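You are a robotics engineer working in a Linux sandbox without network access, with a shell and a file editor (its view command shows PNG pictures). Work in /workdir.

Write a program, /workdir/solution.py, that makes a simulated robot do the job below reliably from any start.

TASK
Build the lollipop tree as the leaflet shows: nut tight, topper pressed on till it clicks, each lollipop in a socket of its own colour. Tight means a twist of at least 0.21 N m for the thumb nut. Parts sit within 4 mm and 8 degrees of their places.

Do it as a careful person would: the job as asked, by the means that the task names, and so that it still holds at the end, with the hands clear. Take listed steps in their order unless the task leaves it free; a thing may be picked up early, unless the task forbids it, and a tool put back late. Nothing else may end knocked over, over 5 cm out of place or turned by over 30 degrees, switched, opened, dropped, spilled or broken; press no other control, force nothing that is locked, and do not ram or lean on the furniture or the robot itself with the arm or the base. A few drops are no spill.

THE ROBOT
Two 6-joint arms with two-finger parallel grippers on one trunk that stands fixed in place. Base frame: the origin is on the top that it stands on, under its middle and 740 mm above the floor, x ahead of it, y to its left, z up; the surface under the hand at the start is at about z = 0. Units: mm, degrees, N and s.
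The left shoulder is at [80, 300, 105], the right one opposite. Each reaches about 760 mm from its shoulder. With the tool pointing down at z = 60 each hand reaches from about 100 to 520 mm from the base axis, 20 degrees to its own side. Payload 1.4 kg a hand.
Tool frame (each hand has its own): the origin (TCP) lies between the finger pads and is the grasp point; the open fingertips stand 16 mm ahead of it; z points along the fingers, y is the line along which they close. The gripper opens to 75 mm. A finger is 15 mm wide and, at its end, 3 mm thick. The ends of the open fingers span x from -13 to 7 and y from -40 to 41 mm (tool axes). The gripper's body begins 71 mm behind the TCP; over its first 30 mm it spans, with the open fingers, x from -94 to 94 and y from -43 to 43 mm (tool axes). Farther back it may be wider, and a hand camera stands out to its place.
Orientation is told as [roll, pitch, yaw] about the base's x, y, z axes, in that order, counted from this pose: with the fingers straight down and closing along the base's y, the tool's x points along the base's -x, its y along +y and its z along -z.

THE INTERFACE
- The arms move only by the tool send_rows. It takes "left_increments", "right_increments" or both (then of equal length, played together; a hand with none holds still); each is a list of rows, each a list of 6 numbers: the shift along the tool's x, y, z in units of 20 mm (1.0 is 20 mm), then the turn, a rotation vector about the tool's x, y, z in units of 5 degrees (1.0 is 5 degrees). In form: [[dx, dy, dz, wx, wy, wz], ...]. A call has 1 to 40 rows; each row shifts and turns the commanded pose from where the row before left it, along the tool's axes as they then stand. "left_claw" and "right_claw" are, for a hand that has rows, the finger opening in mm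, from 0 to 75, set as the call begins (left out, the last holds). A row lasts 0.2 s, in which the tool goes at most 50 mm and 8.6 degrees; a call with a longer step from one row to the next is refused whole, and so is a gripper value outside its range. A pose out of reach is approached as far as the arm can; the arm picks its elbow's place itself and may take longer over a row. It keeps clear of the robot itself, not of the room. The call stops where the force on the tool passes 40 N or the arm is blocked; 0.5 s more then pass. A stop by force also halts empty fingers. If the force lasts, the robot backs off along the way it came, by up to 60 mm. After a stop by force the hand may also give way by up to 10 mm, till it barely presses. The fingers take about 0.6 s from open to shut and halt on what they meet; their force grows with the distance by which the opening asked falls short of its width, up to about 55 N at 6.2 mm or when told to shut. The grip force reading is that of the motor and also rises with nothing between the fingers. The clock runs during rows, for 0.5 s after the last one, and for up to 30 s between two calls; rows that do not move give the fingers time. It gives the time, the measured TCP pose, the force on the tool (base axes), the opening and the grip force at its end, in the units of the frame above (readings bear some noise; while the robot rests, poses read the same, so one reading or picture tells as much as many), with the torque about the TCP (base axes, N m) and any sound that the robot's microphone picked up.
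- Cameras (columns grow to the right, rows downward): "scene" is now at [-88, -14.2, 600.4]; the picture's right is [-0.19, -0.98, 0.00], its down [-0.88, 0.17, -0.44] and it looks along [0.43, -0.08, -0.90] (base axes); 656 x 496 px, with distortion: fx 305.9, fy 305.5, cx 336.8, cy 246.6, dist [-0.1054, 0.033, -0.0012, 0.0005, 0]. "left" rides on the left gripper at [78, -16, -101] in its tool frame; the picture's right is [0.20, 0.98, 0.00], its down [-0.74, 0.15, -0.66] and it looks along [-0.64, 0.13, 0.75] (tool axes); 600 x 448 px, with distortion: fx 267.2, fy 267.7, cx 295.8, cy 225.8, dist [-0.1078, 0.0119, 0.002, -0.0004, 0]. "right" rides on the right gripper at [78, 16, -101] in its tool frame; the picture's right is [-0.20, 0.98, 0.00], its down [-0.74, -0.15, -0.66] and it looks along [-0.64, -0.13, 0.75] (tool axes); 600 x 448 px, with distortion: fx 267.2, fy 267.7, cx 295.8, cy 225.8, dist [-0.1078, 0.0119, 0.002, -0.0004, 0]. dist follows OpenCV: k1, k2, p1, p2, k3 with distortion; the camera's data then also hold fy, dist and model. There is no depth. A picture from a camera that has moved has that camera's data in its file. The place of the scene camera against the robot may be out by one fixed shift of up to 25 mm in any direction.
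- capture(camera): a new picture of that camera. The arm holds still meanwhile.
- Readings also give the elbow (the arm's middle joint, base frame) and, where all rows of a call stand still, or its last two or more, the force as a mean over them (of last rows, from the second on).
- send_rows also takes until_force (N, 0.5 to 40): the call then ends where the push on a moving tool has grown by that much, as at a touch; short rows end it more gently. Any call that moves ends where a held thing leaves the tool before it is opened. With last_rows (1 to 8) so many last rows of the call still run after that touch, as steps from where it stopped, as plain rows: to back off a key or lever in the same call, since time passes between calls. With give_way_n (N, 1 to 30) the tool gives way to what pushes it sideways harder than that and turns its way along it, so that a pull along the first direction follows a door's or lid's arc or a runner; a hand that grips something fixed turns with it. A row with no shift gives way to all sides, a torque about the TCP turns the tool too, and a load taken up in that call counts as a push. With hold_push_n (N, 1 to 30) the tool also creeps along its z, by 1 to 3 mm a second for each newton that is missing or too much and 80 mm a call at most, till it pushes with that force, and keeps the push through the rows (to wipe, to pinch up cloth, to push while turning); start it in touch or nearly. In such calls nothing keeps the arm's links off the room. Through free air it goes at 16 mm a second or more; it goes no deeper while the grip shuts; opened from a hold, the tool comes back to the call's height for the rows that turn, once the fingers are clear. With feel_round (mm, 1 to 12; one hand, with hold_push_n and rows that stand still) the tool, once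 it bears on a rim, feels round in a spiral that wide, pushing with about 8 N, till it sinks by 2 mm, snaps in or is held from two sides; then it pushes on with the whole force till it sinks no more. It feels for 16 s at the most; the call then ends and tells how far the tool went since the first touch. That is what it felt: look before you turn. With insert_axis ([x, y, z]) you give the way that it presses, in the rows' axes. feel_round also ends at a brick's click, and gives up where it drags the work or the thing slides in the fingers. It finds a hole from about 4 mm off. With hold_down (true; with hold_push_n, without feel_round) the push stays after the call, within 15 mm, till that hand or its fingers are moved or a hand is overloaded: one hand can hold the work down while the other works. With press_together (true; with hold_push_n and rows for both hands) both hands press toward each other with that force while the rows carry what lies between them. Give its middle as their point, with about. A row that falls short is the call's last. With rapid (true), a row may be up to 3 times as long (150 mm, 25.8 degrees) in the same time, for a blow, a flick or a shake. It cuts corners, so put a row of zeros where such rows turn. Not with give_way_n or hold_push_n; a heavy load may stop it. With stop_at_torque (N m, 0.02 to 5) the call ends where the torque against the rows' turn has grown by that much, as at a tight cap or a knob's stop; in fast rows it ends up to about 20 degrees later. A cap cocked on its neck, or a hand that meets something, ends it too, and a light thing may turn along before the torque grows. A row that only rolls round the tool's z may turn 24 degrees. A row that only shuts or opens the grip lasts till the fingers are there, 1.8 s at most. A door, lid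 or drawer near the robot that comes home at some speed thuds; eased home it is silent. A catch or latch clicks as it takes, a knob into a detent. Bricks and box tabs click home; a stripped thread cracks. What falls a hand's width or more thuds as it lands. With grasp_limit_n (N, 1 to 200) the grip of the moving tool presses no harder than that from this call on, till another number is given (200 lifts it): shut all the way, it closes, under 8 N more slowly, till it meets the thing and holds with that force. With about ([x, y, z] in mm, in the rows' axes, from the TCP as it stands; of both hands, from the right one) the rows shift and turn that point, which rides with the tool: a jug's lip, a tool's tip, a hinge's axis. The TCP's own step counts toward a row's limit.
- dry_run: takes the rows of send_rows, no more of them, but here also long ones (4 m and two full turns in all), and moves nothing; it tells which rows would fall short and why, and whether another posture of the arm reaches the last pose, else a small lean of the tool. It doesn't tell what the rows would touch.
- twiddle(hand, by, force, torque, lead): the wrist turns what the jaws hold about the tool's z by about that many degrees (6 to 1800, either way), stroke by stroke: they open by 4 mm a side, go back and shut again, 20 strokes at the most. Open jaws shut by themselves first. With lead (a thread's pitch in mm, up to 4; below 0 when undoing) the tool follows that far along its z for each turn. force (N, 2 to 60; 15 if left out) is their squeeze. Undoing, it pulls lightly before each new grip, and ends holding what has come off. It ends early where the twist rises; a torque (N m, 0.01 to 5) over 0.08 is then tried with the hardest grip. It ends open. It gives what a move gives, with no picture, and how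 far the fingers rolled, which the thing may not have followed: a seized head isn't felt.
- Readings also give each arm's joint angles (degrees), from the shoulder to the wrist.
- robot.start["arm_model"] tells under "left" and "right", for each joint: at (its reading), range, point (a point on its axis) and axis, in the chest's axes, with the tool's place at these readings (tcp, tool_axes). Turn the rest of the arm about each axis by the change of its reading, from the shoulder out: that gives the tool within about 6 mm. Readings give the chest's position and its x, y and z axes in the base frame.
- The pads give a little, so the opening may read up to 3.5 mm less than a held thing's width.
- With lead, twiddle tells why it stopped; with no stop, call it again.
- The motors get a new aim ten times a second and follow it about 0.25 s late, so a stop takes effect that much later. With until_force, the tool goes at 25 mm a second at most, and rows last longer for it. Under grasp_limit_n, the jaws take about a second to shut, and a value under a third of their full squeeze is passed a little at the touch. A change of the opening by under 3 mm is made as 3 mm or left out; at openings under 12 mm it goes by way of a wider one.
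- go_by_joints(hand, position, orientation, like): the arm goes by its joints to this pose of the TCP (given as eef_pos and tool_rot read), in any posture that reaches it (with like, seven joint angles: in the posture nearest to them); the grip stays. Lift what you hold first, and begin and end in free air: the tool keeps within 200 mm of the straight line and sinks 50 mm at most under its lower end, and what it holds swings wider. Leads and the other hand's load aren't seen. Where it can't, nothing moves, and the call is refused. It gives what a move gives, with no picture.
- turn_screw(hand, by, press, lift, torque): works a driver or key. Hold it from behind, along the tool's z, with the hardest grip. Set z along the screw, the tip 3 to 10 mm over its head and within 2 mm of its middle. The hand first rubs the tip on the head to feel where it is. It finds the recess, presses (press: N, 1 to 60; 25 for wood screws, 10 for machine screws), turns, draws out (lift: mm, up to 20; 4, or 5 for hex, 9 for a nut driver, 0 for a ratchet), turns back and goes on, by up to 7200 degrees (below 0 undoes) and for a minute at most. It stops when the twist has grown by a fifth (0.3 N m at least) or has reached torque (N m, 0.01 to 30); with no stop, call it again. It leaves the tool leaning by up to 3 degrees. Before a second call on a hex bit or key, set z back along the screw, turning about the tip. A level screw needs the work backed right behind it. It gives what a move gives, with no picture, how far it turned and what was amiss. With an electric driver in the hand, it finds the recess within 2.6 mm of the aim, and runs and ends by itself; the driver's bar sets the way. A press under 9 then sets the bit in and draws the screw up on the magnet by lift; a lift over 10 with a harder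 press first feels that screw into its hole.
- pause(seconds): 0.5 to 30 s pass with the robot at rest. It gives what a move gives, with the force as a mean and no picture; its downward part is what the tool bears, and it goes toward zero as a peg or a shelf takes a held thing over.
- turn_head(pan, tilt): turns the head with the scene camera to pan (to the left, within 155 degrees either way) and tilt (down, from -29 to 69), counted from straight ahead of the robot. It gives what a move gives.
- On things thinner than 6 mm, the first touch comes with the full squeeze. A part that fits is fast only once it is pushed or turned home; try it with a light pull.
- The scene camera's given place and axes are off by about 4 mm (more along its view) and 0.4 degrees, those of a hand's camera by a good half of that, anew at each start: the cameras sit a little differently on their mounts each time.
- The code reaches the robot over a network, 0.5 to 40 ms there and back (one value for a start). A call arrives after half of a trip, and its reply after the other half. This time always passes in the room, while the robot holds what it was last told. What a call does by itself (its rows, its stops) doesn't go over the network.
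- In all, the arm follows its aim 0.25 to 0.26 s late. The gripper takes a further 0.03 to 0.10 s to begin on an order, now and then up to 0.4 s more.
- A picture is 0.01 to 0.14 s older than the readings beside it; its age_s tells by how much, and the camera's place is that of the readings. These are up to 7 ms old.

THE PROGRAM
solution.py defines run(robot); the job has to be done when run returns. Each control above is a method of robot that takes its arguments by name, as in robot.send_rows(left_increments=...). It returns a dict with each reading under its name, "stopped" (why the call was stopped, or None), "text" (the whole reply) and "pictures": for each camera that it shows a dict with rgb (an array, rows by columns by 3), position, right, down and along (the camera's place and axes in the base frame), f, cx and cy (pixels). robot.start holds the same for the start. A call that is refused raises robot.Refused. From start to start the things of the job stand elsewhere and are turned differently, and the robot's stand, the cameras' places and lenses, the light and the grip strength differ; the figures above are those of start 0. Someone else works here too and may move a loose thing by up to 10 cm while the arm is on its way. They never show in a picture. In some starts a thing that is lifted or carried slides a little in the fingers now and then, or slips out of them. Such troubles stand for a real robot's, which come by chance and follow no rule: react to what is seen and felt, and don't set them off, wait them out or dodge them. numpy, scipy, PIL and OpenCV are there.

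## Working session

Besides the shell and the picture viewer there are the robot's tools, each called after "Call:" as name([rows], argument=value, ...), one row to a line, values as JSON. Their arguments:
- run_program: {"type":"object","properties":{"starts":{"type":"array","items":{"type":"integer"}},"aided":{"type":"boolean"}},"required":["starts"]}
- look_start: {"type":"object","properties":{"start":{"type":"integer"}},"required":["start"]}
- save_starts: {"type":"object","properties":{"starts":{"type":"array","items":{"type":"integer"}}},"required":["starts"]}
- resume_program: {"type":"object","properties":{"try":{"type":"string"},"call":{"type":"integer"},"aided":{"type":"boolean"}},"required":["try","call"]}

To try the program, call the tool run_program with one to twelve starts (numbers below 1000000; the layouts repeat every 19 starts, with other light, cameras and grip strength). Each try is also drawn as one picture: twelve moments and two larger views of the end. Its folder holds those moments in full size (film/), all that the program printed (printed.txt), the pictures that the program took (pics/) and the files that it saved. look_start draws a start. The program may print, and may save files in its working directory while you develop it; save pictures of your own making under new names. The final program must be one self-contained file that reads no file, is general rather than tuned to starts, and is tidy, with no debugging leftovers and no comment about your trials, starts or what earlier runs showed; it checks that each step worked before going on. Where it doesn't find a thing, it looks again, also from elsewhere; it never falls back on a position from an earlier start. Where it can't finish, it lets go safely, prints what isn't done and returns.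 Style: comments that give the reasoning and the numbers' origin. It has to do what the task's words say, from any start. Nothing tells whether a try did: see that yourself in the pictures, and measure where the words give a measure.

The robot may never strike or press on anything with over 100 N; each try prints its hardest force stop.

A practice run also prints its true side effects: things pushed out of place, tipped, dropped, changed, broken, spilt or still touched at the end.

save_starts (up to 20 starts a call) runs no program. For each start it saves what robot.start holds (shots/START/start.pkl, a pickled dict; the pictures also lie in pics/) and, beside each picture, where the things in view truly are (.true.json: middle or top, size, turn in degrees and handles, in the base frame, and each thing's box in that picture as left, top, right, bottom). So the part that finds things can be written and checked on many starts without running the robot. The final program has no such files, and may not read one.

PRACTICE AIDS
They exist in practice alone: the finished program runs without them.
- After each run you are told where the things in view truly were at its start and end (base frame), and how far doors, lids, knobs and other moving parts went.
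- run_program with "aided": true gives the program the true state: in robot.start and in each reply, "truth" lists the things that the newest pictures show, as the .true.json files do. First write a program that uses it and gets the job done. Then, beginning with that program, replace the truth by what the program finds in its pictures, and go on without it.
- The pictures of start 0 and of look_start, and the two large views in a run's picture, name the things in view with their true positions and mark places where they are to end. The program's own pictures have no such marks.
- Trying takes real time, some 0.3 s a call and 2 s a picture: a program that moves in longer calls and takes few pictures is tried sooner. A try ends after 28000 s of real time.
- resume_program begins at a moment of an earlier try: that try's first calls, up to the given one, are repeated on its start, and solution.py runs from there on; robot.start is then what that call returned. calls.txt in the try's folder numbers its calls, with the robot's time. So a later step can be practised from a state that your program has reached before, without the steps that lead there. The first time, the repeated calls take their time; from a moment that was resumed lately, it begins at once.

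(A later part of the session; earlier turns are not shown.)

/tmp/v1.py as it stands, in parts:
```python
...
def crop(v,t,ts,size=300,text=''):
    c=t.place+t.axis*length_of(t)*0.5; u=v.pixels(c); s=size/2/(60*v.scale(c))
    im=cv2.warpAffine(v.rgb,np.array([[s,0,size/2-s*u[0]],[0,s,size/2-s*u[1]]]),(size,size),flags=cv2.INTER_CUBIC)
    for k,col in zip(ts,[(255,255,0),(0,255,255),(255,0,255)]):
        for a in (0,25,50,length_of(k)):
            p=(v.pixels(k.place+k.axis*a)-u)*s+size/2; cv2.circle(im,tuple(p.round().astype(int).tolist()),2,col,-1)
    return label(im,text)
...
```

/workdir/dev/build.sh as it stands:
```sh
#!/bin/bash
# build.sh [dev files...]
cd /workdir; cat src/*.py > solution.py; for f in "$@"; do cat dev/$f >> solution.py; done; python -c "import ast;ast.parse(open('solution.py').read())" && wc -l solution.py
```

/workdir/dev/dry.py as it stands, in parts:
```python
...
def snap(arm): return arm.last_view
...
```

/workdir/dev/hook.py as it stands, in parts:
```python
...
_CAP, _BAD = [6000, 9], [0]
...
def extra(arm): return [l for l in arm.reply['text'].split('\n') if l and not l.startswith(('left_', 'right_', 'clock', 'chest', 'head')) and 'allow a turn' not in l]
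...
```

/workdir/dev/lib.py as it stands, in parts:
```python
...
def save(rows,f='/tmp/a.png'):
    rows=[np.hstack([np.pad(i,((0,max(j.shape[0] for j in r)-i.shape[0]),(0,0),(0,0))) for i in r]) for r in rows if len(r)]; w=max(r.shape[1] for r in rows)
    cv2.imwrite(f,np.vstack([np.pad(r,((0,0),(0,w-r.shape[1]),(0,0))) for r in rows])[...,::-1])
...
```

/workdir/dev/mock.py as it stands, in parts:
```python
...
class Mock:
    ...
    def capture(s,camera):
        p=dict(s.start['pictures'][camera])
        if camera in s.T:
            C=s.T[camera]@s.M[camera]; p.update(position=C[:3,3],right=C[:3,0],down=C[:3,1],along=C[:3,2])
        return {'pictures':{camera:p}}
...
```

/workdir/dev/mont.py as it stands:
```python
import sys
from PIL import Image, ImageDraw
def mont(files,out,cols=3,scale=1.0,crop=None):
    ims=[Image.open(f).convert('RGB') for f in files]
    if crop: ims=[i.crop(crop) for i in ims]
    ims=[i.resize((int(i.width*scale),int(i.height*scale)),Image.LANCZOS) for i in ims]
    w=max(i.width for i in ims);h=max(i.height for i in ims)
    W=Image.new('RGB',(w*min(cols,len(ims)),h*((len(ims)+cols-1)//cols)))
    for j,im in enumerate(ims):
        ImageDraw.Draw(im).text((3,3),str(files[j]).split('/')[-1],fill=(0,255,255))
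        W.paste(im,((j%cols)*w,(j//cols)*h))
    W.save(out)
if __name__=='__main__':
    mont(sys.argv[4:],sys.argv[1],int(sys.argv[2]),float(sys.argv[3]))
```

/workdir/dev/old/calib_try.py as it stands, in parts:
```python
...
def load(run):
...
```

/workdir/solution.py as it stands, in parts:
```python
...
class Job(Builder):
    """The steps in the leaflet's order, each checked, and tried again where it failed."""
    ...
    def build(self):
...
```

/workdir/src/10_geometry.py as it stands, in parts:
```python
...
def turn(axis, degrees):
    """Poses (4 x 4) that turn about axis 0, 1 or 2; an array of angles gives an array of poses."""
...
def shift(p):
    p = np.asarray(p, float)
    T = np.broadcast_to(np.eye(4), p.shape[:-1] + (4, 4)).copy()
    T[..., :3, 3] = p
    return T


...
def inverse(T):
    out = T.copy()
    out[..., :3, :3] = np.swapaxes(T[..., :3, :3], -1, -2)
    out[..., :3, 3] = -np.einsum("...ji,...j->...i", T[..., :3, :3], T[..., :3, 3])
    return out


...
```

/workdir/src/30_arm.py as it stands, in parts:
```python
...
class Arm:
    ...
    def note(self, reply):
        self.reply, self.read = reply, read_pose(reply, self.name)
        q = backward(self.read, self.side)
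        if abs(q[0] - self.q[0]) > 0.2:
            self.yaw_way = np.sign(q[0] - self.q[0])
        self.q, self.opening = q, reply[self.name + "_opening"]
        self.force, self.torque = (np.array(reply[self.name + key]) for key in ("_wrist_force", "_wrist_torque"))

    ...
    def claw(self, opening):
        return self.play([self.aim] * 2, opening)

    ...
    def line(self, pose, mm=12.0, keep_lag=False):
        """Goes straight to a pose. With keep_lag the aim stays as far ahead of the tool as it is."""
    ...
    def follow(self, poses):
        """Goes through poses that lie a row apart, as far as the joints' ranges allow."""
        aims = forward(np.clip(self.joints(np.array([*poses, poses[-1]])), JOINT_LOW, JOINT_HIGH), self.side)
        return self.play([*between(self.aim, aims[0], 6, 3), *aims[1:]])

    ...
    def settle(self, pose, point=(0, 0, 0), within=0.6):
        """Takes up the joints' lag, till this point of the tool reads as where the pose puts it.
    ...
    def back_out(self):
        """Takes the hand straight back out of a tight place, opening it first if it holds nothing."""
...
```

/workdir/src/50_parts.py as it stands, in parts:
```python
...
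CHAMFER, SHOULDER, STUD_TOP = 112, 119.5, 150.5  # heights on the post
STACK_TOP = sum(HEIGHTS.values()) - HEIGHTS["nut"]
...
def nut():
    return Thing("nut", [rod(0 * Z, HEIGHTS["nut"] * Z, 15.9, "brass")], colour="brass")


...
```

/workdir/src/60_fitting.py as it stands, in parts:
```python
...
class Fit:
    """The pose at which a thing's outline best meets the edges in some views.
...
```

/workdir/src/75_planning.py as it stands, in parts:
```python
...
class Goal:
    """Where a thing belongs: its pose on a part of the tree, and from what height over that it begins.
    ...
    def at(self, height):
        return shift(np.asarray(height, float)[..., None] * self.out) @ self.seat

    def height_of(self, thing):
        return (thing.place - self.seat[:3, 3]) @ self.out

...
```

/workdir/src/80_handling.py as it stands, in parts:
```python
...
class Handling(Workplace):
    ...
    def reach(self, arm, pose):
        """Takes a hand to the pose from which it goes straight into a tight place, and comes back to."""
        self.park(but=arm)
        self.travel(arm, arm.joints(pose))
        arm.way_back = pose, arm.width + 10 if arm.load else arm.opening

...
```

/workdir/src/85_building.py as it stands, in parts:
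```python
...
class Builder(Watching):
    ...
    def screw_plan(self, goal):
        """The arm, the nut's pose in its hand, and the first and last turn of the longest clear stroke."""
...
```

View /tmp/m49.png

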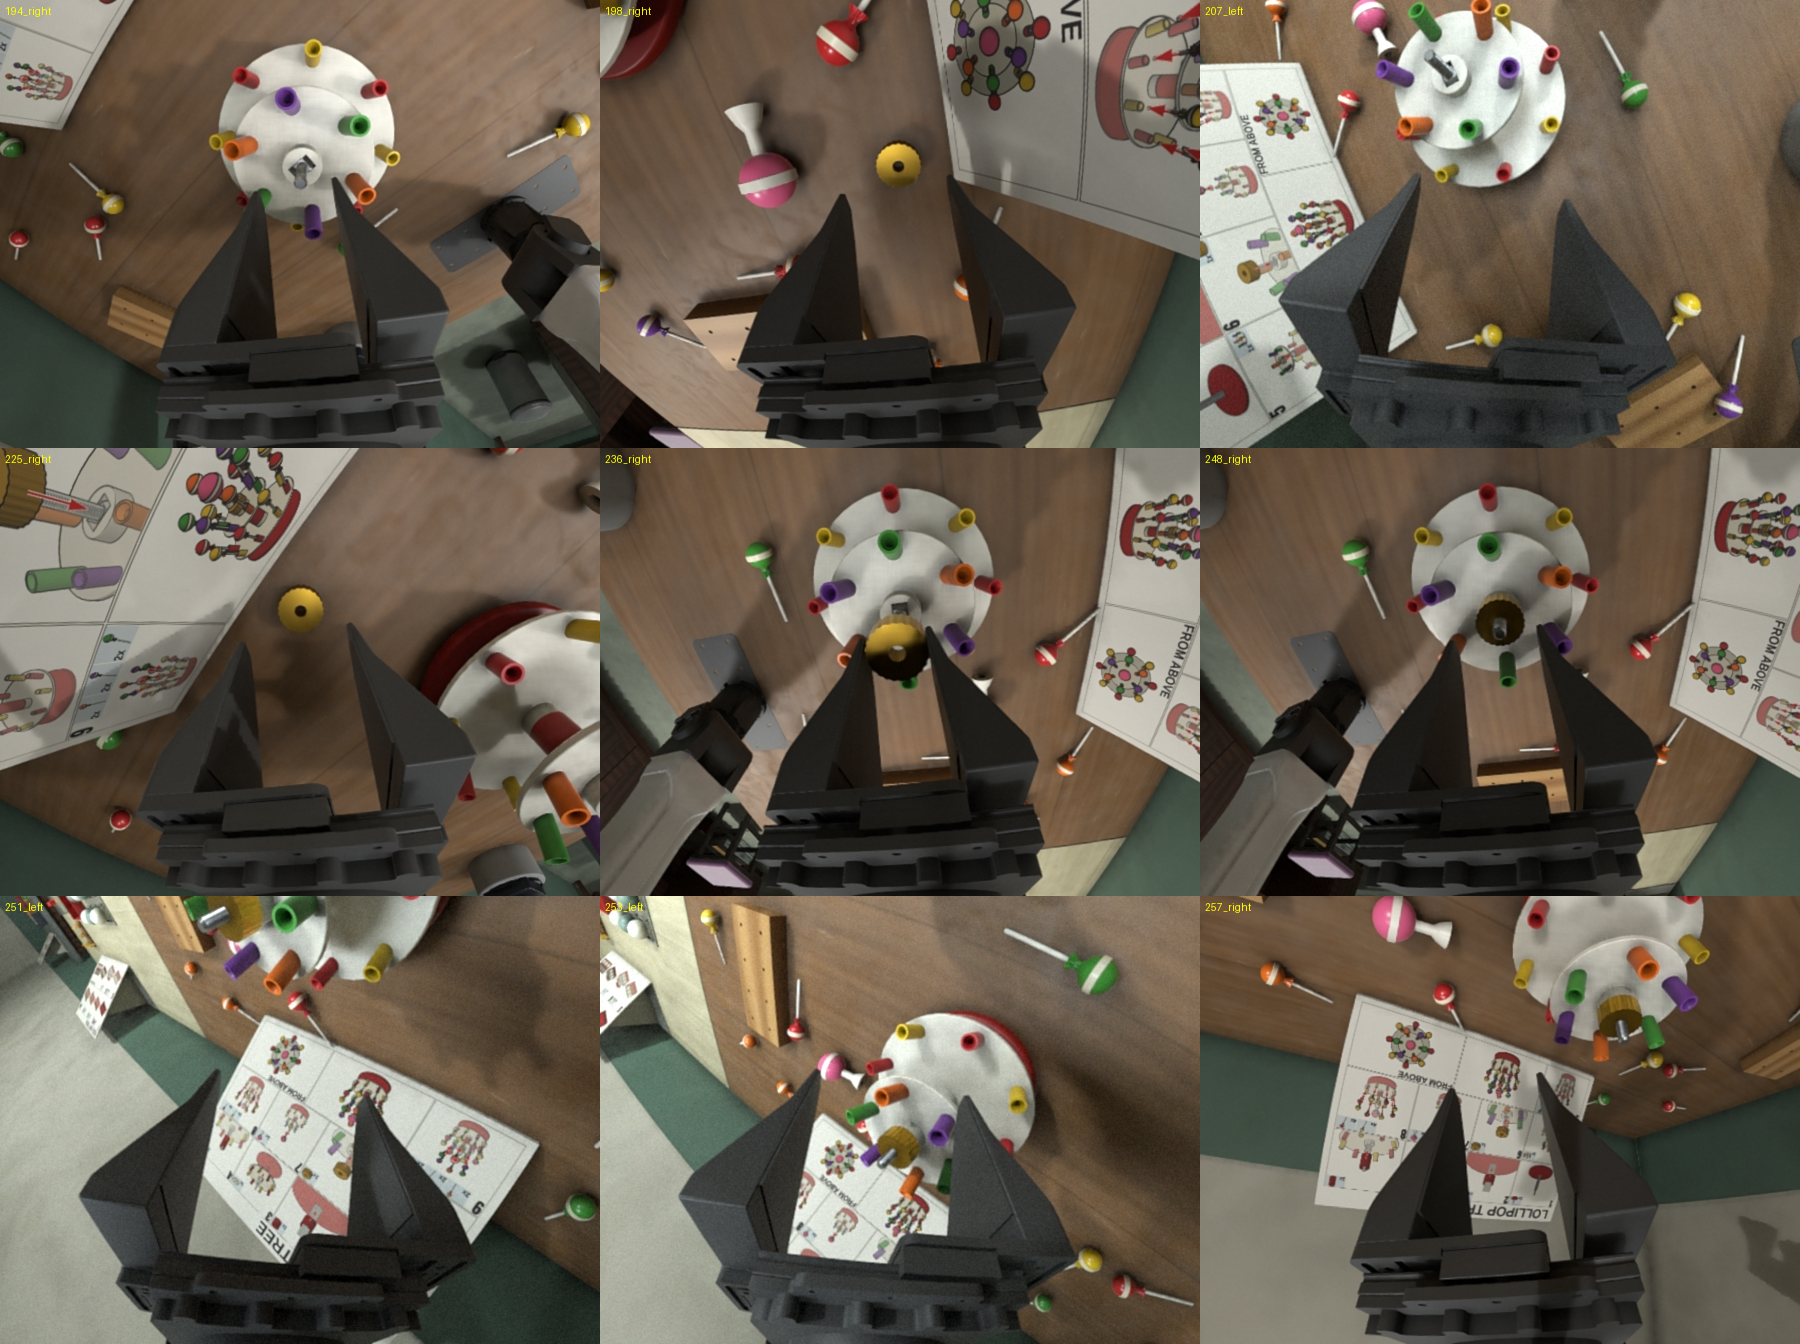

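```bash
cd /workdir && cat dev/hook.py dev/full.py dev/e19.py dev/sub.py; cat runs/069_start49/pics/248_right.json | head -c 1500; ls runs | tail -30
```

```text
# ---- dev only ----
import pickle as _pk, time as _tm, os as _os, traceback as _tb
np.set_printoptions(linewidth=200, suppress=True, precision=1)
_CAP, _BAD = [6000, 9], [0]
class Spy:
    def __init__(s, robot):
        s._r = robot; s.start = robot.start; s.Refused = robot.Refused; s.n = 0; s.log = [('start', {}, s._lite(robot.start))]; s.truth = {}; s.t0=_tm.time(); s._see(robot.start)
    def _see(s, r):
        if r.get('truth'): s.truth = r['truth']
    def _lite(s, r):
        r = dict(r)
        if r.get('pictures'): r['pictures'] = {k: {a: b for a, b in p.items() if a != 'rgb'} for k, p in r['pictures'].items()}
        return r
    def __getattr__(s, name):
        if name.startswith('_'): raise AttributeError(name)
        def call(**kw):
            if _tm.time() - s.t0 > _CAP[0] or _BAD[0] > _CAP[1]: raise KeyboardInterrupt('dev cap')
            r = getattr(s._r, name)(**kw); s.n += 1; s.log.append((name, kw, s._lite(r))); s._see(r)
            return r
        return call
    def dump(s): _pk.dump(s.log, open('log.pkl', 'wb'))
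class _P(_pk.Pickler):
    def persistent_id(s, o):
        if isinstance(o, Spy): return 'robot'
        if isinstance(o, type) and globals().get(o.__name__) is o and o.__name__ not in ('Rotation',): return o.__name__
Arm.girth = 0.0; View.links = []
def ck_load(f, robot=None):
    class U(_pk.Unpickler):
        def persistent_load(s, n): return robot if n == 'robot' else globals()[n]
    import gzip
    w = U(open(f, 'rb')).load(); w.head.arms = w.arms; w.arms[0].partner, w.arms[1].partner = w.arms[::-1]; return w
def ck(w, name):
    r = w.head.robot; w.dev = None; f = f'ck_{r.n}_{name}.pkl'; cal = getattr(w, 'calibration', None)
    if cal: del w.calibration
    _P(open(f, 'wb')).dump(w)
    log(f, 'clock', round(max(a.reply['clock'] for a in w.arms)), 'real', round(_tm.time() - r.t0))
def _resume(robot):
    if robot.start.get('clock', 0) == 0 and 'left_eef_pos' in robot.start and not _os.path.exists('/workdir/dev/resume.txt'): return None
    f = open('/workdir/dev/resume.txt').read().strip(); w = ck_load('/workdir/runs/' + f, robot); robot.n = int(f.split('ck_')[1].split('_')[0]); return w
def run(robot):
    robot = Spy(robot); _R.append(robot)
    try: experiment(robot, _resume(robot))
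    except KeyboardInterrupt: print('dev cap')
    except Exception: print(_tb.format_exc()[-500:])
    finally: robot.dump()
_R = []
def log(*a): _BAD[0] += a[0] == 'TROUBLE'; print(_R[0].n if _R else '', *[round(float(x), 2) if isinstance(x, (float, np.floating)) else x for x in a], file=open('log.txt', 'a'))
def tru(robot, name, near):
    c = [t for t in robot.truth if t['name'] == name]
    t = min(c, key=lambda t: norm(np.array(t['centre']) - near)) if c else None
    return t and (np.array(t['centre']), t.get('yaw'), t.get('tilt'))
def extra(arm): return [l for l in arm.reply['text'].split('\n') if l and not l.startswith(('left_', 'right_', 'clock', 'chest', 'head')) and 'allow a turn' not in l]
def dump(w, name, *a):
    w.dev = a; r = w.head.robot; cal = w.__dict__.pop('calibration', None); _P(open(f'ck_{r.n}_{name}.pkl', 'wb')).dump(w)
def experiment(robot, w):
    import resource
    main(robot); log('end', round(_tm.time() - robot.t0), 'cpu', round(_tm.process_time()), 'rss', resource.getrusage(0).ru_maxrss // 1000)
def experiment(robot, w):
    w.room = trunk([a.foot for a in w.arms], 24) + [t for t in w.room if t.kind != "trunk"]; w.plays = PLAYS
    ob = Arm.objection
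    def spy(s, h, p):
        r = ob(s, h, p); O.append((s.name[0], r)); return r
    Arm.objection = spy; O = []
    for i in range(4):
        t = [t for t in w.things if t.kind == "nut"]
        print(w.shift_aside(t, None), O, [t.place for t in w.things if t.kind == "nut"]); O.clear()
        if norm([t.place for t in w.things if t.kind == "nut"][0] - [119, -208, 0]) > 20: break
    w.park()
def sub(f,a,b):
    f='/workdir/src/'+[x for x in __import__('os').listdir('/workdir/src') if x.startswith(f)][0]
    s=open(f).read(); assert s.count(a)==1,(f,a,s.count(a)); open(f,'w').write(s.replace(a,b))
def cut(f,a,b,new):
    "replace from the start of a up to the start of b (None: the end)"
    f='/workdir/src/'+[x for x in __import__('os').listdir('/workdir/src') if x.startswith(f)][0]
    s=open(f).read(); assert s.count(a)==1,(f,a,s.count(a)); i=s.index(a); j=s.index(b,i+1) if b else len(s); open(f,'w').write(s[:i]+new+s[j:])
{"position": [313.8, -110.2, 303.1], "right": [0.9977, -0.0658, -0.0166], "down": [-0.049, -0.868, 0.494], "along": [-0.047, -0.492, -0.8693], "f": 267.2, "cx": 295.8, "cy": 225.8, "fy": 267.7, "dist": [-0.1078, 0.0119, 0.002, -0.0004, 0], "model": "radial", "age_s": 0.021}061_start133
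061_start152
061_start26
061_start28
061_start30
061_start31
061_start35
061_start36
061_start39
061_start42
061_start51
061_start56
062_start1
064_start39
065_start1
066_start39
067_start39
068_start39
069_start171
069_start40
069_start41
069_start43
069_start44
069_start45
069_start46
069_start47
069_start48
069_start49
069_start50
069_start58
```

```bash
cd /workdir && python dev/mont.py /tmp/m.png 4 4 runs/069_start49/pics/198_right.png >/dev/null; python - <<'E'
from PIL import Image, ImageDraw
L=[("198_right",(298,165)),("225_right",(301,162)),("236_right",(298,200)),("248_right",(300,172)),("251_left",(235,30)),("253_left",(300,250)),("257_right",(418,122))]
import glob
M=Image.new('RGB',(4*400,2*400))
for i,(n,(x,y)) in enumerate(L):
    im=Image.open(f'/workdir/runs/069_start49/pics/{n}.png').convert('RGB').crop((x-50,y-50,x+50,y+50)).resize((400,400),Image.LANCZOS); ImageDraw.Draw(im).text((5,5),n,fill=(255,255,0))
    M.paste(im,((i%4)*400,(i//4)*400))
M.save('/tmp/m49b.png')
E
```

```text
(no output)
```

View /tmp/m49b.png

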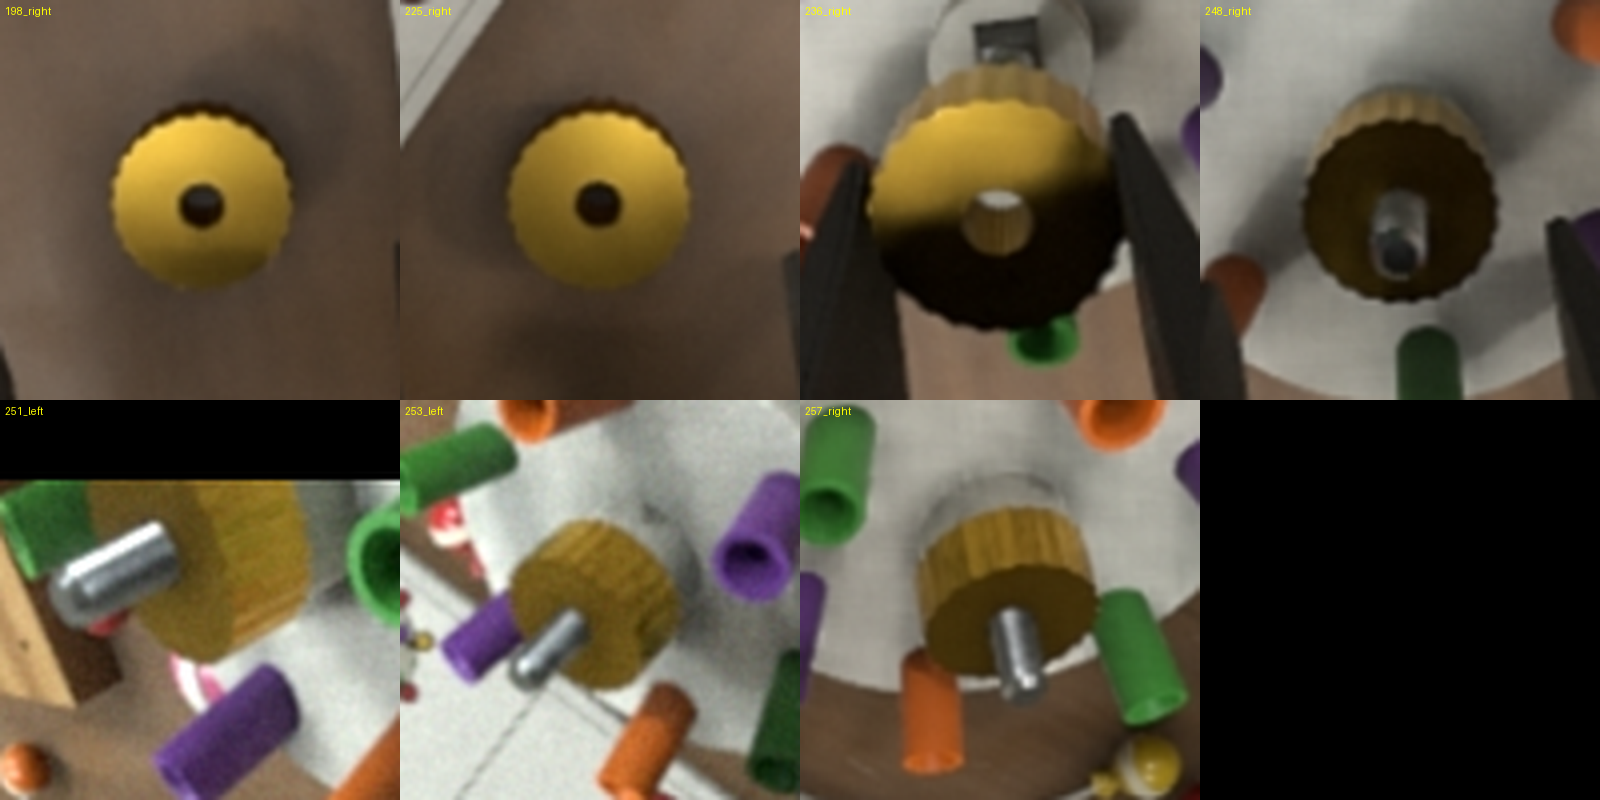

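```bash
cd /workdir && cp solution.py dev/old/final_069.py && cat > dev/e20.py <<'E'
def experiment(robot, w):
    job = Job(robot)
    def stop(): raise KeyboardInterrupt
    job.crown = stop
    _CAP[1] = 1
    job.build()
E
dev/build.sh hook.py e20.py
```

```text
2933 solution.py
```

Call:
run_program(starts=[49], aided=true)

```text
start 49: the program ran to its end; ended at 104 s after 60 calls; force stops 0; side effects: none; picture: runs/070_start49/film.png
truly, at the start (base frame, mm): short sleeve middle [390.0, -58.0, 11.0], turned 7.0 degrees; long sleeve middle [481.0, -52.0, 23.0], turned 132.0 degrees; large tier middle [258.0, 0.0, 15.0], turned 1.0 degrees; small tier middle [297.0, -347.0, 15.0], turned -87.0 degrees; red lollipop middle [514.0, 291.0, 9.0], turned 0.0 degrees; yellow lollipop middle [297.0, -656.0, 9.0], turned -85.0 degrees; red lollipop middle [345.0, -439.0, 9.0], turned 95.0 degrees; yellow lollipop middle [453.0, 68.0, 9.0], turned -86.0 degrees; red lollipop middle [492.0, -260.0, 13.0], turned -51.0 degrees; red lollipop middle [412.0, 148.0, 9.0], turned 24.0 degrees; yellow lollipop middle [220.0, 129.0, 9.0], turned -40.0 degrees; green lollipop middle [170.0, -153.0, 9.0], turned 179.0 degrees; purple lollipop middle [175.0, 200.0, 23.0], turned 129.0 degrees; orange lollipop middle [486.0, -612.0, 9.0], turned -147.0 degrees; green lollipop middle [602.0, 106.0, 9.0], turned -90.0 degrees; purple lollipop middle [166.0, -510.0, 9.0], turned -143.0 degrees
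truly, at the end (base frame, mm): short sleeve middle [390.0, -58.0, 11.0], turned 7.0 degrees; long sleeve middle [481.0, -52.0, 23.0], turned 132.0 degrees; large tier middle [258.0, 0.0, 15.0], turned 1.0 degrees; small tier middle [297.0, -347.0, 15.0], turned -87.0 degrees; red lollipop middle [514.0, 291.0, 9.0], turned 0.0 degrees; yellow lollipop middle [297.0, -656.0, 9.0], turned -85.0 degrees; red lollipop middle [345.0, -439.0, 9.0], turned 95.0 degrees; yellow lollipop middle [453.0, 68.0, 9.0], turned -86.0 degrees; red lollipop middle [492.0, -260.0, 13.0], turned -51.0 degrees; yellow lollipop middle [136.0, -378.0, 9.0], turned -8.0 degrees; red lollipop middle [412.0, 148.0, 9.0], turned 24.0 degrees; yellow lollipop middle [220.0, 129.0, 9.0], turned -40.0 degrees; green lollipop middle [170.0, -153.0, 9.0], turned 179.0 degrees; purple lollipop middle [175.0, 200.0, 23.0], turned 129.0 degrees; orange lollipop middle [486.0, -612.0, 9.0], turned -147.0 degrees; green lollipop middle [602.0, 106.0, 9.0], turned -90.0 degrees
Traceback (most recent call last):
  File "solution.py", line 2915, in run
    try: experiment(robot, _resume(robot))
         ~~~~~~~~~~^^^^^^^^^^^^^^^^^^^^^^^
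  File "solution.py", line 2933, in experiment
    job.build()
    ~~~~~~~~~^^
  File "solution.py", line 2845, in build
    ck(self, "survey")
    ~~^^^^^^^^^^^^^^^^
  File "solution.py", line 2908, in ck
    _P(open(f, 'wb')).dump(w)
    ~~~~~~~~~~~~~~~~~~~~~~^^^
AttributeError: Can't get local object 'experiment.<locals>.stop'
```

```bash
cd /workdir && cat > dev/e20.py <<'E'
def experiment(robot, w):
    def stop(self): raise KeyboardInterrupt
    Job.crown = stop
    _CAP[1] = 1
    Job(robot).build()
E
dev/build.sh hook.py e20.py
```

```text
2932 solution.py
```

Call:
run_program(starts=[49], aided=true)

```text
start 49: the program ran to its end; ended at 822 s after 425 calls; force stops 0; side effects: none; picture: runs/071_start49/film.png
truly, at the start (base frame, mm): short sleeve middle [390.0, -58.0, 11.0], turned 7.0 degrees; long sleeve middle [481.0, -52.0, 23.0], turned 132.0 degrees; large tier middle [258.0, 0.0, 15.0], turned 1.0 degrees; small tier middle [297.0, -347.0, 15.0], turned -87.0 degrees; red lollipop middle [514.0, 291.0, 9.0], turned 0.0 degrees; yellow lollipop middle [297.0, -656.0, 9.0], turned -85.0 degrees; red lollipop middle [345.0, -439.0, 9.0], turned 95.0 degrees; yellow lollipop middle [453.0, 68.0, 9.0], turned -86.0 degrees; red lollipop middle [492.0, -260.0, 13.0], turned -51.0 degrees; red lollipop middle [412.0, 148.0, 9.0], turned 24.0 degrees; yellow lollipop middle [220.0, 129.0, 9.0], turned -40.0 degrees; green lollipop middle [170.0, -153.0, 9.0], turned 179.0 degrees; purple lollipop middle [175.0, 200.0, 23.0], turned 129.0 degrees; orange lollipop middle [486.0, -612.0, 9.0], turned -147.0 degrees; green lollipop middle [602.0, 106.0, 9.0], turned -90.0 degrees; purple lollipop middle [166.0, -510.0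, 9.0], turned -143.0 degrees
truly, at the end (base frame, mm): large tier middle [304.0, -171.0, 59.0], turned 75.0 degrees; small tier middle [304.0, -171.0, 120.0], turned 73.0 degrees; red lollipop middle [514.0, 291.0, 9.0], turned 0.0 degrees; yellow lollipop middle [297.0, -656.0, 9.0], turned -85.0 degrees; red lollipop middle [345.0, -439.0, 9.0], turned 95.0 degrees; yellow lollipop middle [453.0, 68.0, 9.0], turned -86.0 degrees; red lollipop middle [492.0, -260.0, 13.0], turned -51.0 degrees; red lollipop middle [412.0, 148.0, 9.0], turned 24.0 degrees; yellow lollipop middle [220.0, 129.0, 9.0], turned -40.0 degrees; green lollipop middle [170.0, -153.0, 9.0], turned 179.0 degrees; purple lollipop middle [175.0, 200.0, 23.0], turned 129.0 degrees; orange lollipop middle [486.0, -612.0, 9.0], turned -147.0 degrees; green lollipop middle [602.0, 106.0, 9.0], turned -90.0 degrees; purple lollipop middle [166.0, -510.0, 9.0], turned -143.0 degrees; orange lollipop middle [539.0, -457.0, 9.0], turned -28.0 degrees; thumb nut middle [304.0, -171.0, 128.0], turned 121.0 degrees
dev cap
```

```bash
cd /workdir; ls runs/071_start49/*.pkl; grep -n "" runs/071_start49/log.txt | sed -n '/smalltier/,$p' | cut -c1-200 | grep -v "  twist" | head -80; grep "  twist" runs/071_start49/log.txt | tail -22
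```

```text
runs/071_start49/ck_123_largetier.pkl
runs/071_start49/ck_165_longsleeve.pkl
runs/071_start49/ck_190_smalltier.pkl
runs/071_start49/ck_213_nut.pkl
runs/071_start49/ck_425_tight.pkl
runs/071_start49/ck_60_survey.pkl
runs/071_start49/ck_96_shortsleeve.pkl
runs/071_start49/log.pkl
46:190 ck_190_smalltier.pkl clock 372 real 627
47:194 seen nut 0.73 [ 0.8  0.4 -0.1]
48:198 shut True 0 [0. 0. 1.] 31.6 [-0.4 -0.1 -0.   0.2  0.2 -0.1] [-0.9  1.2 -0.3]
49:199 bring nut right 20.0 0.0 167.76
50:204 held 0.51 [-0.3  0.1  0.9] [-0.3  0.1  0.3] 31.6
51:204 guide 307 0.88 [0.8 0.4 0.1]
52:208 lower 13.48 0 [0.4 0.9 0.1 0.1 0.2 0.1] [ 1.  -0.4 -0.6]
53:209 lower 0.0 0 [ 0.6  0.4  0.4 -0.4 -0.  -0.2] [ 0.3 -0.7 -0.2]
54:213 sits nut 61 0.72 [ 0.2 -1.7 -4.6 -0.3  0.1 -0. ]
55:213 ck_213_nut.pkl clock 410 real 697
56:213 screw 16 right 150.0
57:220 stroke 0.82 7.16 29.7 0.05
58:227 stroke 0.83 6.71 31.5 0.06
59:235 stroke 0.8 6.2 31.6 0.05
60:242 stroke 0.79 5.27 29.8 0.06
61:250 stroke 0.76 5.06 31.4 0.05
62:258 stroke 0.79 4.93 31.8 0.04
63:266 stroke 0.77 4.42 29.7 0.05
64:273 stroke 0.8 3.49 31.4 0.06
65:280 stroke 0.77 2.91 31.6 0.05
66:287 stroke 0.8 2.31 30.0 0.04
81:306 stroke 0.73 1.76 31.4 0.04
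96:326 stroke 0.85 1.31 31.8 0.04
111:347 stroke 0.85 1.01 30.9 0.04
126:367 stroke 0.78 0.19 31.4 0.04
141:389 stroke 0.83 0.13 31.8 0.04
161:425 tree 0.07 [  3.9   7.3  -0.5   0.5   0.  -13.8]
162:425 tier 0.73 [ 0.   0.  -0.6  0.3  0.1 -0.1]
163:425 tier 0.75 [ 0.   0.1 -0.3 -0.   0.1 -1.8]
164:425 ck_425_tight.pkl clock 821 real 1793
379   twist -126.0 -0.05 30.7
380   twist -138.0 -0.03 30.7
381   twist -140.0 -0.09 30.7
390   twist 6.0 -0.05 31.8
391   twist -6.0 -0.01 31.8
392   twist -18.0 -0.01 31.6
393   twist -30.0 -0.02 31.6
394   twist -42.0 -0.01 31.6
395   twist -54.0 0.02 31.6
396   twist -66.0 0.07 31.6
397   twist -78.0 0.2 31.6
398   twist -82.0 0.26 31.6
399   twist -86.0 0.25 31.6
400   twist -90.0 0.22 31.4
401   twist -94.0 0.05 30.9
402   twist -106.0 0.25 29.7
403   twist -110.0 0.29 29.7
404   twist -114.0 0.3 29.7
405   twist -118.0 0.34 29.7
406   twist -122.0 0.26 29.7
407   twist -126.0 0.31 29.7
408   twist -130.0 0.38 29.7
```

```bash
cd /workdir && python - <<'E'
import pickle,numpy as np
L=pickle.load(open('runs/071_start49/log.pkl','rb'))
print([t for t in L[400][2]['truth'] if t['name']=='thumb nut'], {t['name'] for t in L[400][2]['truth']})
for i in list(range(205,222))+list(range(364,414)):
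    n,kw,r=L[i]; T={t['name']:t for t in r.get('truth',[])}
    def s(k): 
        t=T.get(k); return t and (t['centre'],t.get('yaw'),t.get('tilt'))
    print(i,n[:4],r.get('right_opening'),r.get('right_wrist_force'),r.get('right_wrist_torque'),s('thumb nut'),s('large tier'),s('base') or s('stand'))
E
```

```text
[{'name': 'thumb nut', 'centre': [312.0, -175.0, 128.0], 'size': [33.0, 33.0, 14.0], 'yaw': 143.0, 'tilt': 0, 'foot_top_z': [121.0, 135.0]}] {'short sleeve', 'thumb nut', 'large tier', 'red lollipop', 'green lollipop', 'orange lollipop', 'yellow lollipop', 'purple lollipop', 'small tier', 'long sleeve'}
205 send 31.6 [-0.3, -0.6, 0.4] [0.02, -0.03, 0.02] ([311.0, -176.0, 160.0], 166.0, 0) ([312.0, -175.0, 59.0], 89.0, 0) None
206 send 31.6 [-0.1, 0.1, -1.2] [0.0, 0.01, 0.05] ([311.0, -176.0, 160.0], 166.0, 0) ([312.0, -175.0, 59.0], 89.0, 0) None
207 send 31.6 [0.2, 0.4, -1.5] [0.01, 0.01, 0.02] ([311.0, -175.0, 162.0], 167.0, 0) ([312.0, -175.0, 59.0], 89.0, 0) None
208 send 31.6 [1.0, -0.4, -0.6] [0.02, 0.02, -0.03] ([312.0, -174.0, 149.0], 167.0, 0) ([312.0, -175.0, 59.0], 89.0, 0) None
209 send 31.6 [0.3, -0.7, -0.2] [0.09, -0.11, -0.02] ([312.0, -175.0, 135.0], 166.0, 0) ([312.0, -175.0, 59.0], 89.0, 0) None
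210 send 31.6 [0.6, -0.9, -1.1] [0.06, -0.05, 0.02] ([312.0, -175.0, 135.0], 166.0, 0) ([312.0, -175.0, 59.0], 89.0, 0) None
211 send 41.7 [-0.7, -0.2, 0.2] [-0.05, 0.01, -0.02] ([312.0, -175.0, 135.0], 166.0, 0) ([312.0, -175.0, 59.0], 89.0, 0) None
212 send 41.7 [-1.3, 0.5, -0.5] [-0.02, -0.01, 0.0] ([312.0, -175.0, 135.0], 166.0, 0) ([312.0, -175.0, 59.0], 89.0, 0) None
213 capt None None None ([312.0, -175.0, 135.0], 166.0, 0) ([312.0, -175.0, 59.0], 89.0, 0) None
214 send 41.7 [-0.7, -0.5, -0.8] [-0.04, -0.01, -0.03] ([312.0, -175.0, 135.0], 166.0, 0) ([312.0, -175.0, 59.0], 89.0, 0) None
215 send 41.7 [-0.9, -0.1, -0.9] [0.0, 0.03, 0.01] ([312.0, -175.0, 135.0], 166.0, 0) ([312.0, -175.0, 59.0], 89.0, 0) None
216 send 41.7 [1.4, -0.6, 0.1] [-0.05, 0.01, 0.05] ([312.0, -175.0, 135.0], 166.0, 0) ([312.0, -175.0, 59.0], 89.0, 0) None
217 send 41.7 [1.6, -0.7, 0.9] [0.02, 0.0, -0.08] ([312.0, -175.0, 135.0], 166.0, 0) ([312.0, -175.0, 59.0], 89.0, 0) None
218 send 41.7 [0.2, -0.2, -0.9] [-0.01, 0.02, 0.01] ([312.0, -175.0, 135.0], 166.0, 0) ([312.0, -175.0, 59.0], 89.0, 0) None
219 capt None None None ([312.0, -175.0, 135.0], 166.0, 0) ([312.0, -175.0, 59.0], 89.0, 0) None
220 send 29.7 [-0.2, -1.0, 0.1] [0.02, 0.06, 0.03] ([312.0, -175.0, 135.0], 166.0, 0) ([312.0, -175.0, 59.0], 89.0, 0) None
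221 send 29.7 [0.1, -0.9, -0.2] [-0.1, 0.03, 0.06] ([312.0, -175.0, 135.0], 17.0, 0) ([312.0, -175.0, 59.0], 89.0, 0) None
364 send 41.9 [-1.4, -0.3, 0.0] [-0.05, -0.04, 0.0] ([312.0, -175.0, 129.0], 18.0, 0) ([312.0, -175.0, 59.0], 89.0, 0) None
365 send 41.9 [-0.7, 0.3, 0.0] [-0.01, -0.02, -0.01] ([312.0, -175.0, 129.0], 18.0, 0) ([312.0, -175.0, 59.0], 89.0, 0) None
366 capt None None None ([312.0, -175.0, 129.0], 18.0, 0) ([312.0, -175.0, 59.0], 89.0, 0) None
367 send 31.4 [-0.3, 1.0, 0.3] [-0.14, 0.09, -0.02] ([312.0, -175.0, 129.0], 18.0, 0) ([312.0, -175.0, 59.0], 89.0, 0) None
368 send 31.4 [0.0, 1.3, 0.0] [-0.07, 0.01, 0.0] ([312.0, -175.0, 129.0], 14.0, 0) ([312.0, -175.0, 59.0], 89.0, 0) None
369 send 31.4 [1.0, 0.9, -0.1] [-0.03, -0.18, -0.02] ([312.0, -175.0, 129.0], 3.0, 0) ([312.0, -175.0, 59.0], 89.0, 0) None
370 send 31.2 [1.4, -0.9, 0.0] [-0.01, -0.17, 0.01] ([312.0, -175.0, 129.0], -9.0, 0) ([312.0, -175.0, 59.0], 89.0, 0) None
371 send 31.2 [3.3, -0.3, -0.3] [0.02, 0.33, 0.05] ([312.0, -175.0, 128.0], -21.0, 0) ([312.0, -175.0, 59.0], 89.0, 0) None
372 send 31.1 [1.0, 0.8, -0.1] [-0.07, 0.01, 0.01] ([312.0, -175.0, 128.0], -32.0, 0) ([312.0, -175.0, 59.0], 89.0, 0) None
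373 send 31.1 [1.9, 0.8, -0.8] [-0.04, -0.05, 0.02] ([312.0, -175.0, 128.0], -44.0, 0) ([312.0, -175.0, 59.0], 89.0, 0) None
374 send 31.1 [1.4, -0.3, 0.1] [-0.08, 0.06, -0.03] ([312.0, -175.0, 128.0], -55.0, 0) ([312.0, -175.0, 59.0], 89.0, 0) None
375 send 31.1 [-0.4, 0.1, -0.3] [-0.21, -0.09, 0.03] ([312.0, -175.0, 128.0], -67.0, 0) ([312.0, -175.0, 59.0], 89.0, 0) None
376 send 30.9 [-0.5, 0.4, 0.4] [-0.18, 0.0, 0.02] ([312.0, -175.0, 128.0], -78.0, 0) ([312.0, -175.0, 59.0], 89.0, 0) None
377 send 30.9 [0.6, 0.7, 0.0] [-0.18, 0.05, 0.0] ([312.0, -175.0, 128.0], -90.0, 0) ([312.0, -175.0, 59.0], 89.0, 0) None
378 send 30.8 [0.1, -1.6, -0.4] [-0.15, 0.04, 0.01] ([312.0, -175.0, 128.0], -101.0, 0) ([312.0, -175.0, 59.0], 89.0, 0) None
379 send 30.7 [1.1, 1.0, 0.4] [-0.33, 0.16, -0.01] ([312.0, -175.0, 128.0], -112.0, 0) ([312.0, -175.0, 59.0], 89.0, 0) None
380 send 30.7 [0.4, 0.5, 0.6] [-0.17, 0.14, 0.01] ([312.0, -175.0, 128.0], -124.0, 0) ([312.0, -175.0, 59.0], 89.0, 0) None
381 send 30.7 [0.6, 1.3, 0.6] [-0.24, 0.21, -0.05] ([312.0, -175.0, 128.0], -126.0, 0) ([312.0, -175.0, 59.0], 89.0, 0) None
382 send 30.7 [-1.0, 0.8, 1.3] [-0.04, -0.07, -0.03] ([312.0, -175.0, 128.0], -126.0, 0) ([312.0, -175.0, 59.0], 89.0, 0) None
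383 send 41.6 [0.4, 1.4, 0.9] [0.0, 0.02, -0.03] ([312.0, -175.0, 128.0], -126.0, 0) ([312.0, -175.0, 59.0], 89.0, 0) None
384 send 41.6 [-0.7, 0.3, -0.3] [-0.02, -0.01, 0.0] ([312.0, -175.0, 128.0], -126.0, 0) ([312.0, -175.0, 59.0], 89.0, 0) None
385 send 41.6 [-0.3, -0.4, 0.4] [0.03, 0.02, -0.02] ([312.0, -175.0, 128.0], -126.0, 0) ([312.0, -175.0, 59.0], 89.0, 0) None
386 send 41.6 [-0.2, -0.8, 0.6] [0.03, -0.03, -0.01] ([312.0, -175.0, 128.0], -126.0, 0) ([312.0, -175.0, 59.0], 89.0, 0) None
387 send 41.6 [1.2, -0.4, -0.4] [0.02, -0.01, -0.01] ([312.0, -175.0, 128.0], -126.0, 0) ([312.0, -175.0, 59.0], 89.0, 0) None
388 capt None None None ([312.0, -175.0, 128.0], -126.0, 0) ([312.0, -175.0, 59.0], 89.0, 0) None
389 send 31.8 [0.8, -0.3, -0.3] [-0.01, -0.11, 0.0] ([312.0, -175.0, 128.0], -126.0, 0) ([312.0, -175.0, 59.0], 89.0, 0) None
390 send 31.8 [-0.3, 0.0, 0.0] [0.04, -0.3, -0.01] ([312.0, -175.0, 128.0], -129.0, 0) ([312.0, -175.0, 59.0], 89.0, 0) None
391 send 31.8 [2.2, -0.9, 0.4] [-0.09, 0.21, 0.03] ([312.0, -175.0, 128.0], -141.0, 0) ([312.0, -175.0, 59.0], 89.0, 0) None
392 send 31.6 [0.6, 0.5, -0.1] [-0.12, -0.18, 0.03] ([312.0, -175.0, 128.0], -153.0, 0) ([312.0, -175.0, 59.0], 89.0, 0) None
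393 send 31.6 [0.9, -2.3, 0.2] [0.15, 0.02, 0.02] ([312.0, -175.0, 128.0], -166.0, 0) ([312.0, -175.0, 59.0], 89.0, 0) None
394 send 31.6 [2.3, -0.4, 0.6] [0.09, 0.2, 0.03] ([312.0, -175.0, 128.0], -177.0, 0) ([312.0, -175.0, 59.0], 89.0, 0) None
395 send 31.6 [2.5, 0.3, -0.7] [0.04, 0.22, 0.06] ([312.0, -175.0, 128.0], 171.0, 0) ([312.0, -175.0, 59.0], 89.0, 0) None
396 send 31.6 [1.0, -0.4, 0.6] [-0.01, 0.03, 0.11] ([312.0, -175.0, 128.0], 160.0, 0) ([312.0, -175.0, 59.0], 89.0, 0) None
397 send 31.6 [1.0, -1.2, 0.1] [0.16, 0.13, 0.24] ([312.0, -175.0, 128.0], 148.0, 0) ([312.0, -175.0, 59.0], 89.0, 0) None
398 send 31.6 [0.9, -2.4, 0.0] [0.07, 0.11, 0.3] ([312.0, -175.0, 128.0], 145.0, 0) ([312.0, -175.0, 59.0], 89.0, 0) None
399 send 31.6 [1.4, -1.1, 0.3] [-0.19, 0.06, 0.29] ([312.0, -175.0, 128.0], 143.0, 0) ([312.0, -175.0, 59.0], 89.0, 0) None
400 send 31.4 [1.7, -1.0, 0.3] [-0.19, 0.03, 0.26] ([312.0, -175.0, 128.0], 143.0, 0) ([312.0, -175.0, 59.0], 89.0, 0) None
401 send 30.9 [1.9, 0.5, -0.2] [-0.24, -0.03, 0.09] ([312.0, -175.0, 128.0], 143.0, 0) ([312.0, -175.0, 59.0], 89.0, 0) None
402 send 29.7 [1.4, -1.0, 0.5] [-0.08, 0.04, 0.29] ([312.0, -175.0, 128.0], 141.0, 0) ([312.0, -175.0, 59.0], 88.0, 0) None
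403 send 29.7 [2.6, -2.0, 0.0] [-0.25, 0.19, 0.33] ([311.0, -175.0, 128.0], 138.0, 0) ([311.0, -175.0, 59.0], 87.0, 0) None
404 send 29.7 [1.8, -0.8, -0.2] [-0.22, 0.26, 0.34] ([309.0, -176.0, 128.0], 135.0, 0) ([309.0, -176.0, 59.0], 85.0, 0) None
405 send 29.7 [1.1, -1.7, -0.4] [-0.03, 0.1, 0.38] ([308.0, -175.0, 128.0], 131.0, 0) ([308.0, -175.0, 59.0], 83.0, 0) None
406 send 29.7 [1.5, -0.3, -0.2] [-0.17, 0.28, 0.3] ([307.0, -174.0, 128.0], 128.0, 0) ([307.0, -174.0, 59.0], 80.0, 0) None
407 send 29.7 [0.6, -1.3, 0.6] [-0.2, 0.32, 0.35] ([305.0, -172.0, 128.0], 124.0, 0) ([305.0, -172.0, 59.0], 78.0, 0) None
408 send 29.7 [0.1, -1.0, 0.5] [-0.1, 0.33, 0.42] ([304.0, -171.0, 128.0], 121.0, 0) ([304.0, -171.0, 59.0], 75.0, 0) None
409 send 29.7 [-0.1, -0.7, 0.3] [0.08, -0.26, 0.09] ([304.0, -171.0, 128.0], 121.0, 0) ([304.0, -171.0, 59.0], 75.0, 0) None
410 send 41.7 [0.1, 0.6, -0.2] [0.03, 0.01, -0.03] ([304.0, -171.0, 128.0], 121.0, 0) ([304.0, -171.0, 59.0], 75.0, 0) None
411 send 41.7 [0.2, 0.4, 1.2] [-0.02, -0.02, 0.02] ([304.0, -171.0, 128.0], 121.0, 0) ([304.0, -171.0, 59.0], 75.0, 0) None
412 send 41.7 [2.5, -0.1, 1.0] [-0.01, 0.02, -0.05] ([304.0, -171.0, 128.0], 121.0, 0) ([304.0, -171.0, 59.0], 75.0, 0) None
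413 send 41.7 [-0.3, -0.5, -0.5] [0.0, 0.0, 0.01] ([304.0, -171.0, 128.0], 121.0, 0) ([304.0, -171.0, 59.0], 75.0, 0) None
```

```bash
cd /workdir && echo 071_start49/ck_213_nut.pkl > dev/resume.txt && cat > dev/e21.py <<'E'
def experiment(robot, w):
    for a in w.arms:
        a.note(robot.start); a.aim = a.read; a.way_back = None; a.load = None
    goal = Goal(nut(), w.tree[0], shift(STACK_TOP * Z), STUD_TOP + 8 - STACK_TOP)
    thing = w.tree[-1]; thing.pose = goal.seat
    arm, held, first, last = w.screw_plan(goal)
    def grip(a, h=0): return goal.at(h) @ turn(2, a) @ inverse(held)
    def height():
        best = max((Fit(thing.at(goal.at(h)), [v], (1, 1, 2, 0.2, 0.2, 1), (3, 2, 1)) for v in [snap(arm)] for h in (0, 3.5, 7)), key=lambda f: f.quality)
        return round(best.quality, 2), round(goal.height_of(thing.at(best.pose)), 1)
    arm.claw(42); w.reach(arm, goal.at(goal.start) @ turn(2, first) @ inverse(held))
    arm.line(grip(first)); arm.settle(grip(first), held[:3, 3], 0.8); print('height', height())
    arm.claw(0); print('opening', arm.opening)
    tw = []
    for a in np.arange(first, last, -20):
        arm.follow([grip(a + 13), grip(a + 7)] + [grip(a)] * 2 if a < first else [grip(a)]); tw.append(arm.torque[2])
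        if tw[-1] > 0.25: break
    print('twist', tw)
    if tw[-1] < 0.25:
        arm.line(grip(a, 14), 3); print('lifted', goal.height_of(thing.at(arm.pose @ held)), arm.force)
        for h in (10, 8, 6, 4, 2):
            arm.line(grip(a, h), 1); print(h, round(goal.height_of(thing.at(arm.pose @ held)), 1), arm.force, extra(arm))
        arm.line(grip(a, 7), 1)
        for b in np.arange(a, first, 20): arm.follow([grip(b + 7, 7), grip(b + 14, 7), grip(b + 20, 7)])
        for b in np.arange(first, last, -20): arm.follow([grip(b - 7, 6.5), grip(b - 14, 6.5), grip(b - 20, 6.5)])
    arm.line(arm.pose); arm.claw(42); print('height', height())
    arm.back_out()
E
dev/build.sh hook.py e21.py
```

```text
2954 solution.py
```

Call:
resume_program(try="069_start49", call=216)

```text
start 49: the program ran to its end; ended at 526 s after 44 calls; force stops 0; side effects: none; picture: runs/072_start49/film.png
truly, at the start (base frame, mm): short sleeve middle [390.0, -58.0, 11.0], turned 7.0 degrees; long sleeve middle [481.0, -52.0, 23.0], turned 132.0 degrees; large tier middle [258.0, 0.0, 15.0], turned 1.0 degrees; small tier middle [297.0, -347.0, 15.0], turned -87.0 degrees; red lollipop middle [514.0, 291.0, 9.0], turned 0.0 degrees; yellow lollipop middle [297.0, -656.0, 9.0], turned -85.0 degrees; red lollipop middle [345.0, -439.0, 9.0], turned 95.0 degrees; yellow lollipop middle [453.0, 68.0, 9.0], turned -86.0 degrees; red lollipop middle [492.0, -260.0, 13.0], turned -51.0 degrees; red lollipop middle [412.0, 148.0, 9.0], turned 24.0 degrees; yellow lollipop middle [220.0, 129.0, 9.0], turned -40.0 degrees; green lollipop middle [170.0, -153.0, 9.0], turned 179.0 degrees; purple lollipop middle [175.0, 200.0, 23.0], turned 129.0 degrees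; orange lollipop middle [486.0, -612.0, 9.0], turned -147.0 degrees; green lollipop middle [602.0, 106.0, 9.0], turned -90.0 degrees; purple lollipop middle [166.0, -510.0, 9.0], turned -143.0 degrees
truly, at the end (base frame, mm): large tier middle [312.0, -175.0, 59.0], turned 87.0 degrees; small tier middle [312.0, -175.0, 120.0], turned 87.0 degrees; red lollipop middle [514.0, 291.0, 9.0], turned 0.0 degrees; red lollipop middle [345.0, -439.0, 9.0], turned 95.0 degrees; yellow lollipop middle [453.0, 68.0, 9.0], turned -86.0 degrees; red lollipop middle [412.0, 148.0, 9.0], turned 24.0 degrees; yellow lollipop middle [220.0, 129.0, 9.0], turned -40.0 degrees; green lollipop middle [170.0, -153.0, 9.0], turned 179.0 degrees; purple lollipop middle [175.0, 200.0, 23.0], turned 129.0 degrees; orange lollipop middle [486.0, -612.0, 9.0], turned -147.0 degrees; green lollipop middle [602.0, 106.0, 9.0], turned -90.0 degrees; purple lollipop middle [166.0, -510.0, 9.0], turned -143.0 degrees; orange lollipop middle [539.0, -457.0, 9.0], turned -28.0 degrees; thumb nut middle [312.0, -175.0, 128.0], turned 125.0 degrees; pink topper middle [391.0, -336.0, 18.0], turned 160.0 degrees; stand foot middle [312.0, -175.0, 76.0], turned -90.0 degrees
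height (np.float64(0.86), np.float64(-0.3))
opening 31.4
twist [np.float64(0.03), np.float64(-0.01), np.float64(0.01), np.float64(0.0), np.float64(0.02), np.float64(0.01), np.float64(0.01), np.float64(0.01)]
lifted 13.291079389204317 [ 0.6 -0.8 -1.5]
10 10.4 [ 0.7  0.8 -0.1] []
8 8.1 [ 0.  -0.8 -0.3] []
6 6.7 [ 0.7  0.1 -0.2] []
4 4.0 [0.6 0.1 0.5] []
2 1.8 [0.8 1.  0.5] []
height (np.float64(0.88), np.float64(-0.1))
```

```bash
cd /workdir && cat > solution.py <<'E'
def run(robot):
    r = robot.capture(camera="right")
    print([t for t in r["truth"] if "nut" in t["name"] or "sleeve" in t["name"]])
    r = robot.capture(camera="scene")
    print([t for t in r["truth"] if "nut" in t["name"] or "sleeve" in t["name"]])
E
```

```text
(no output)
```

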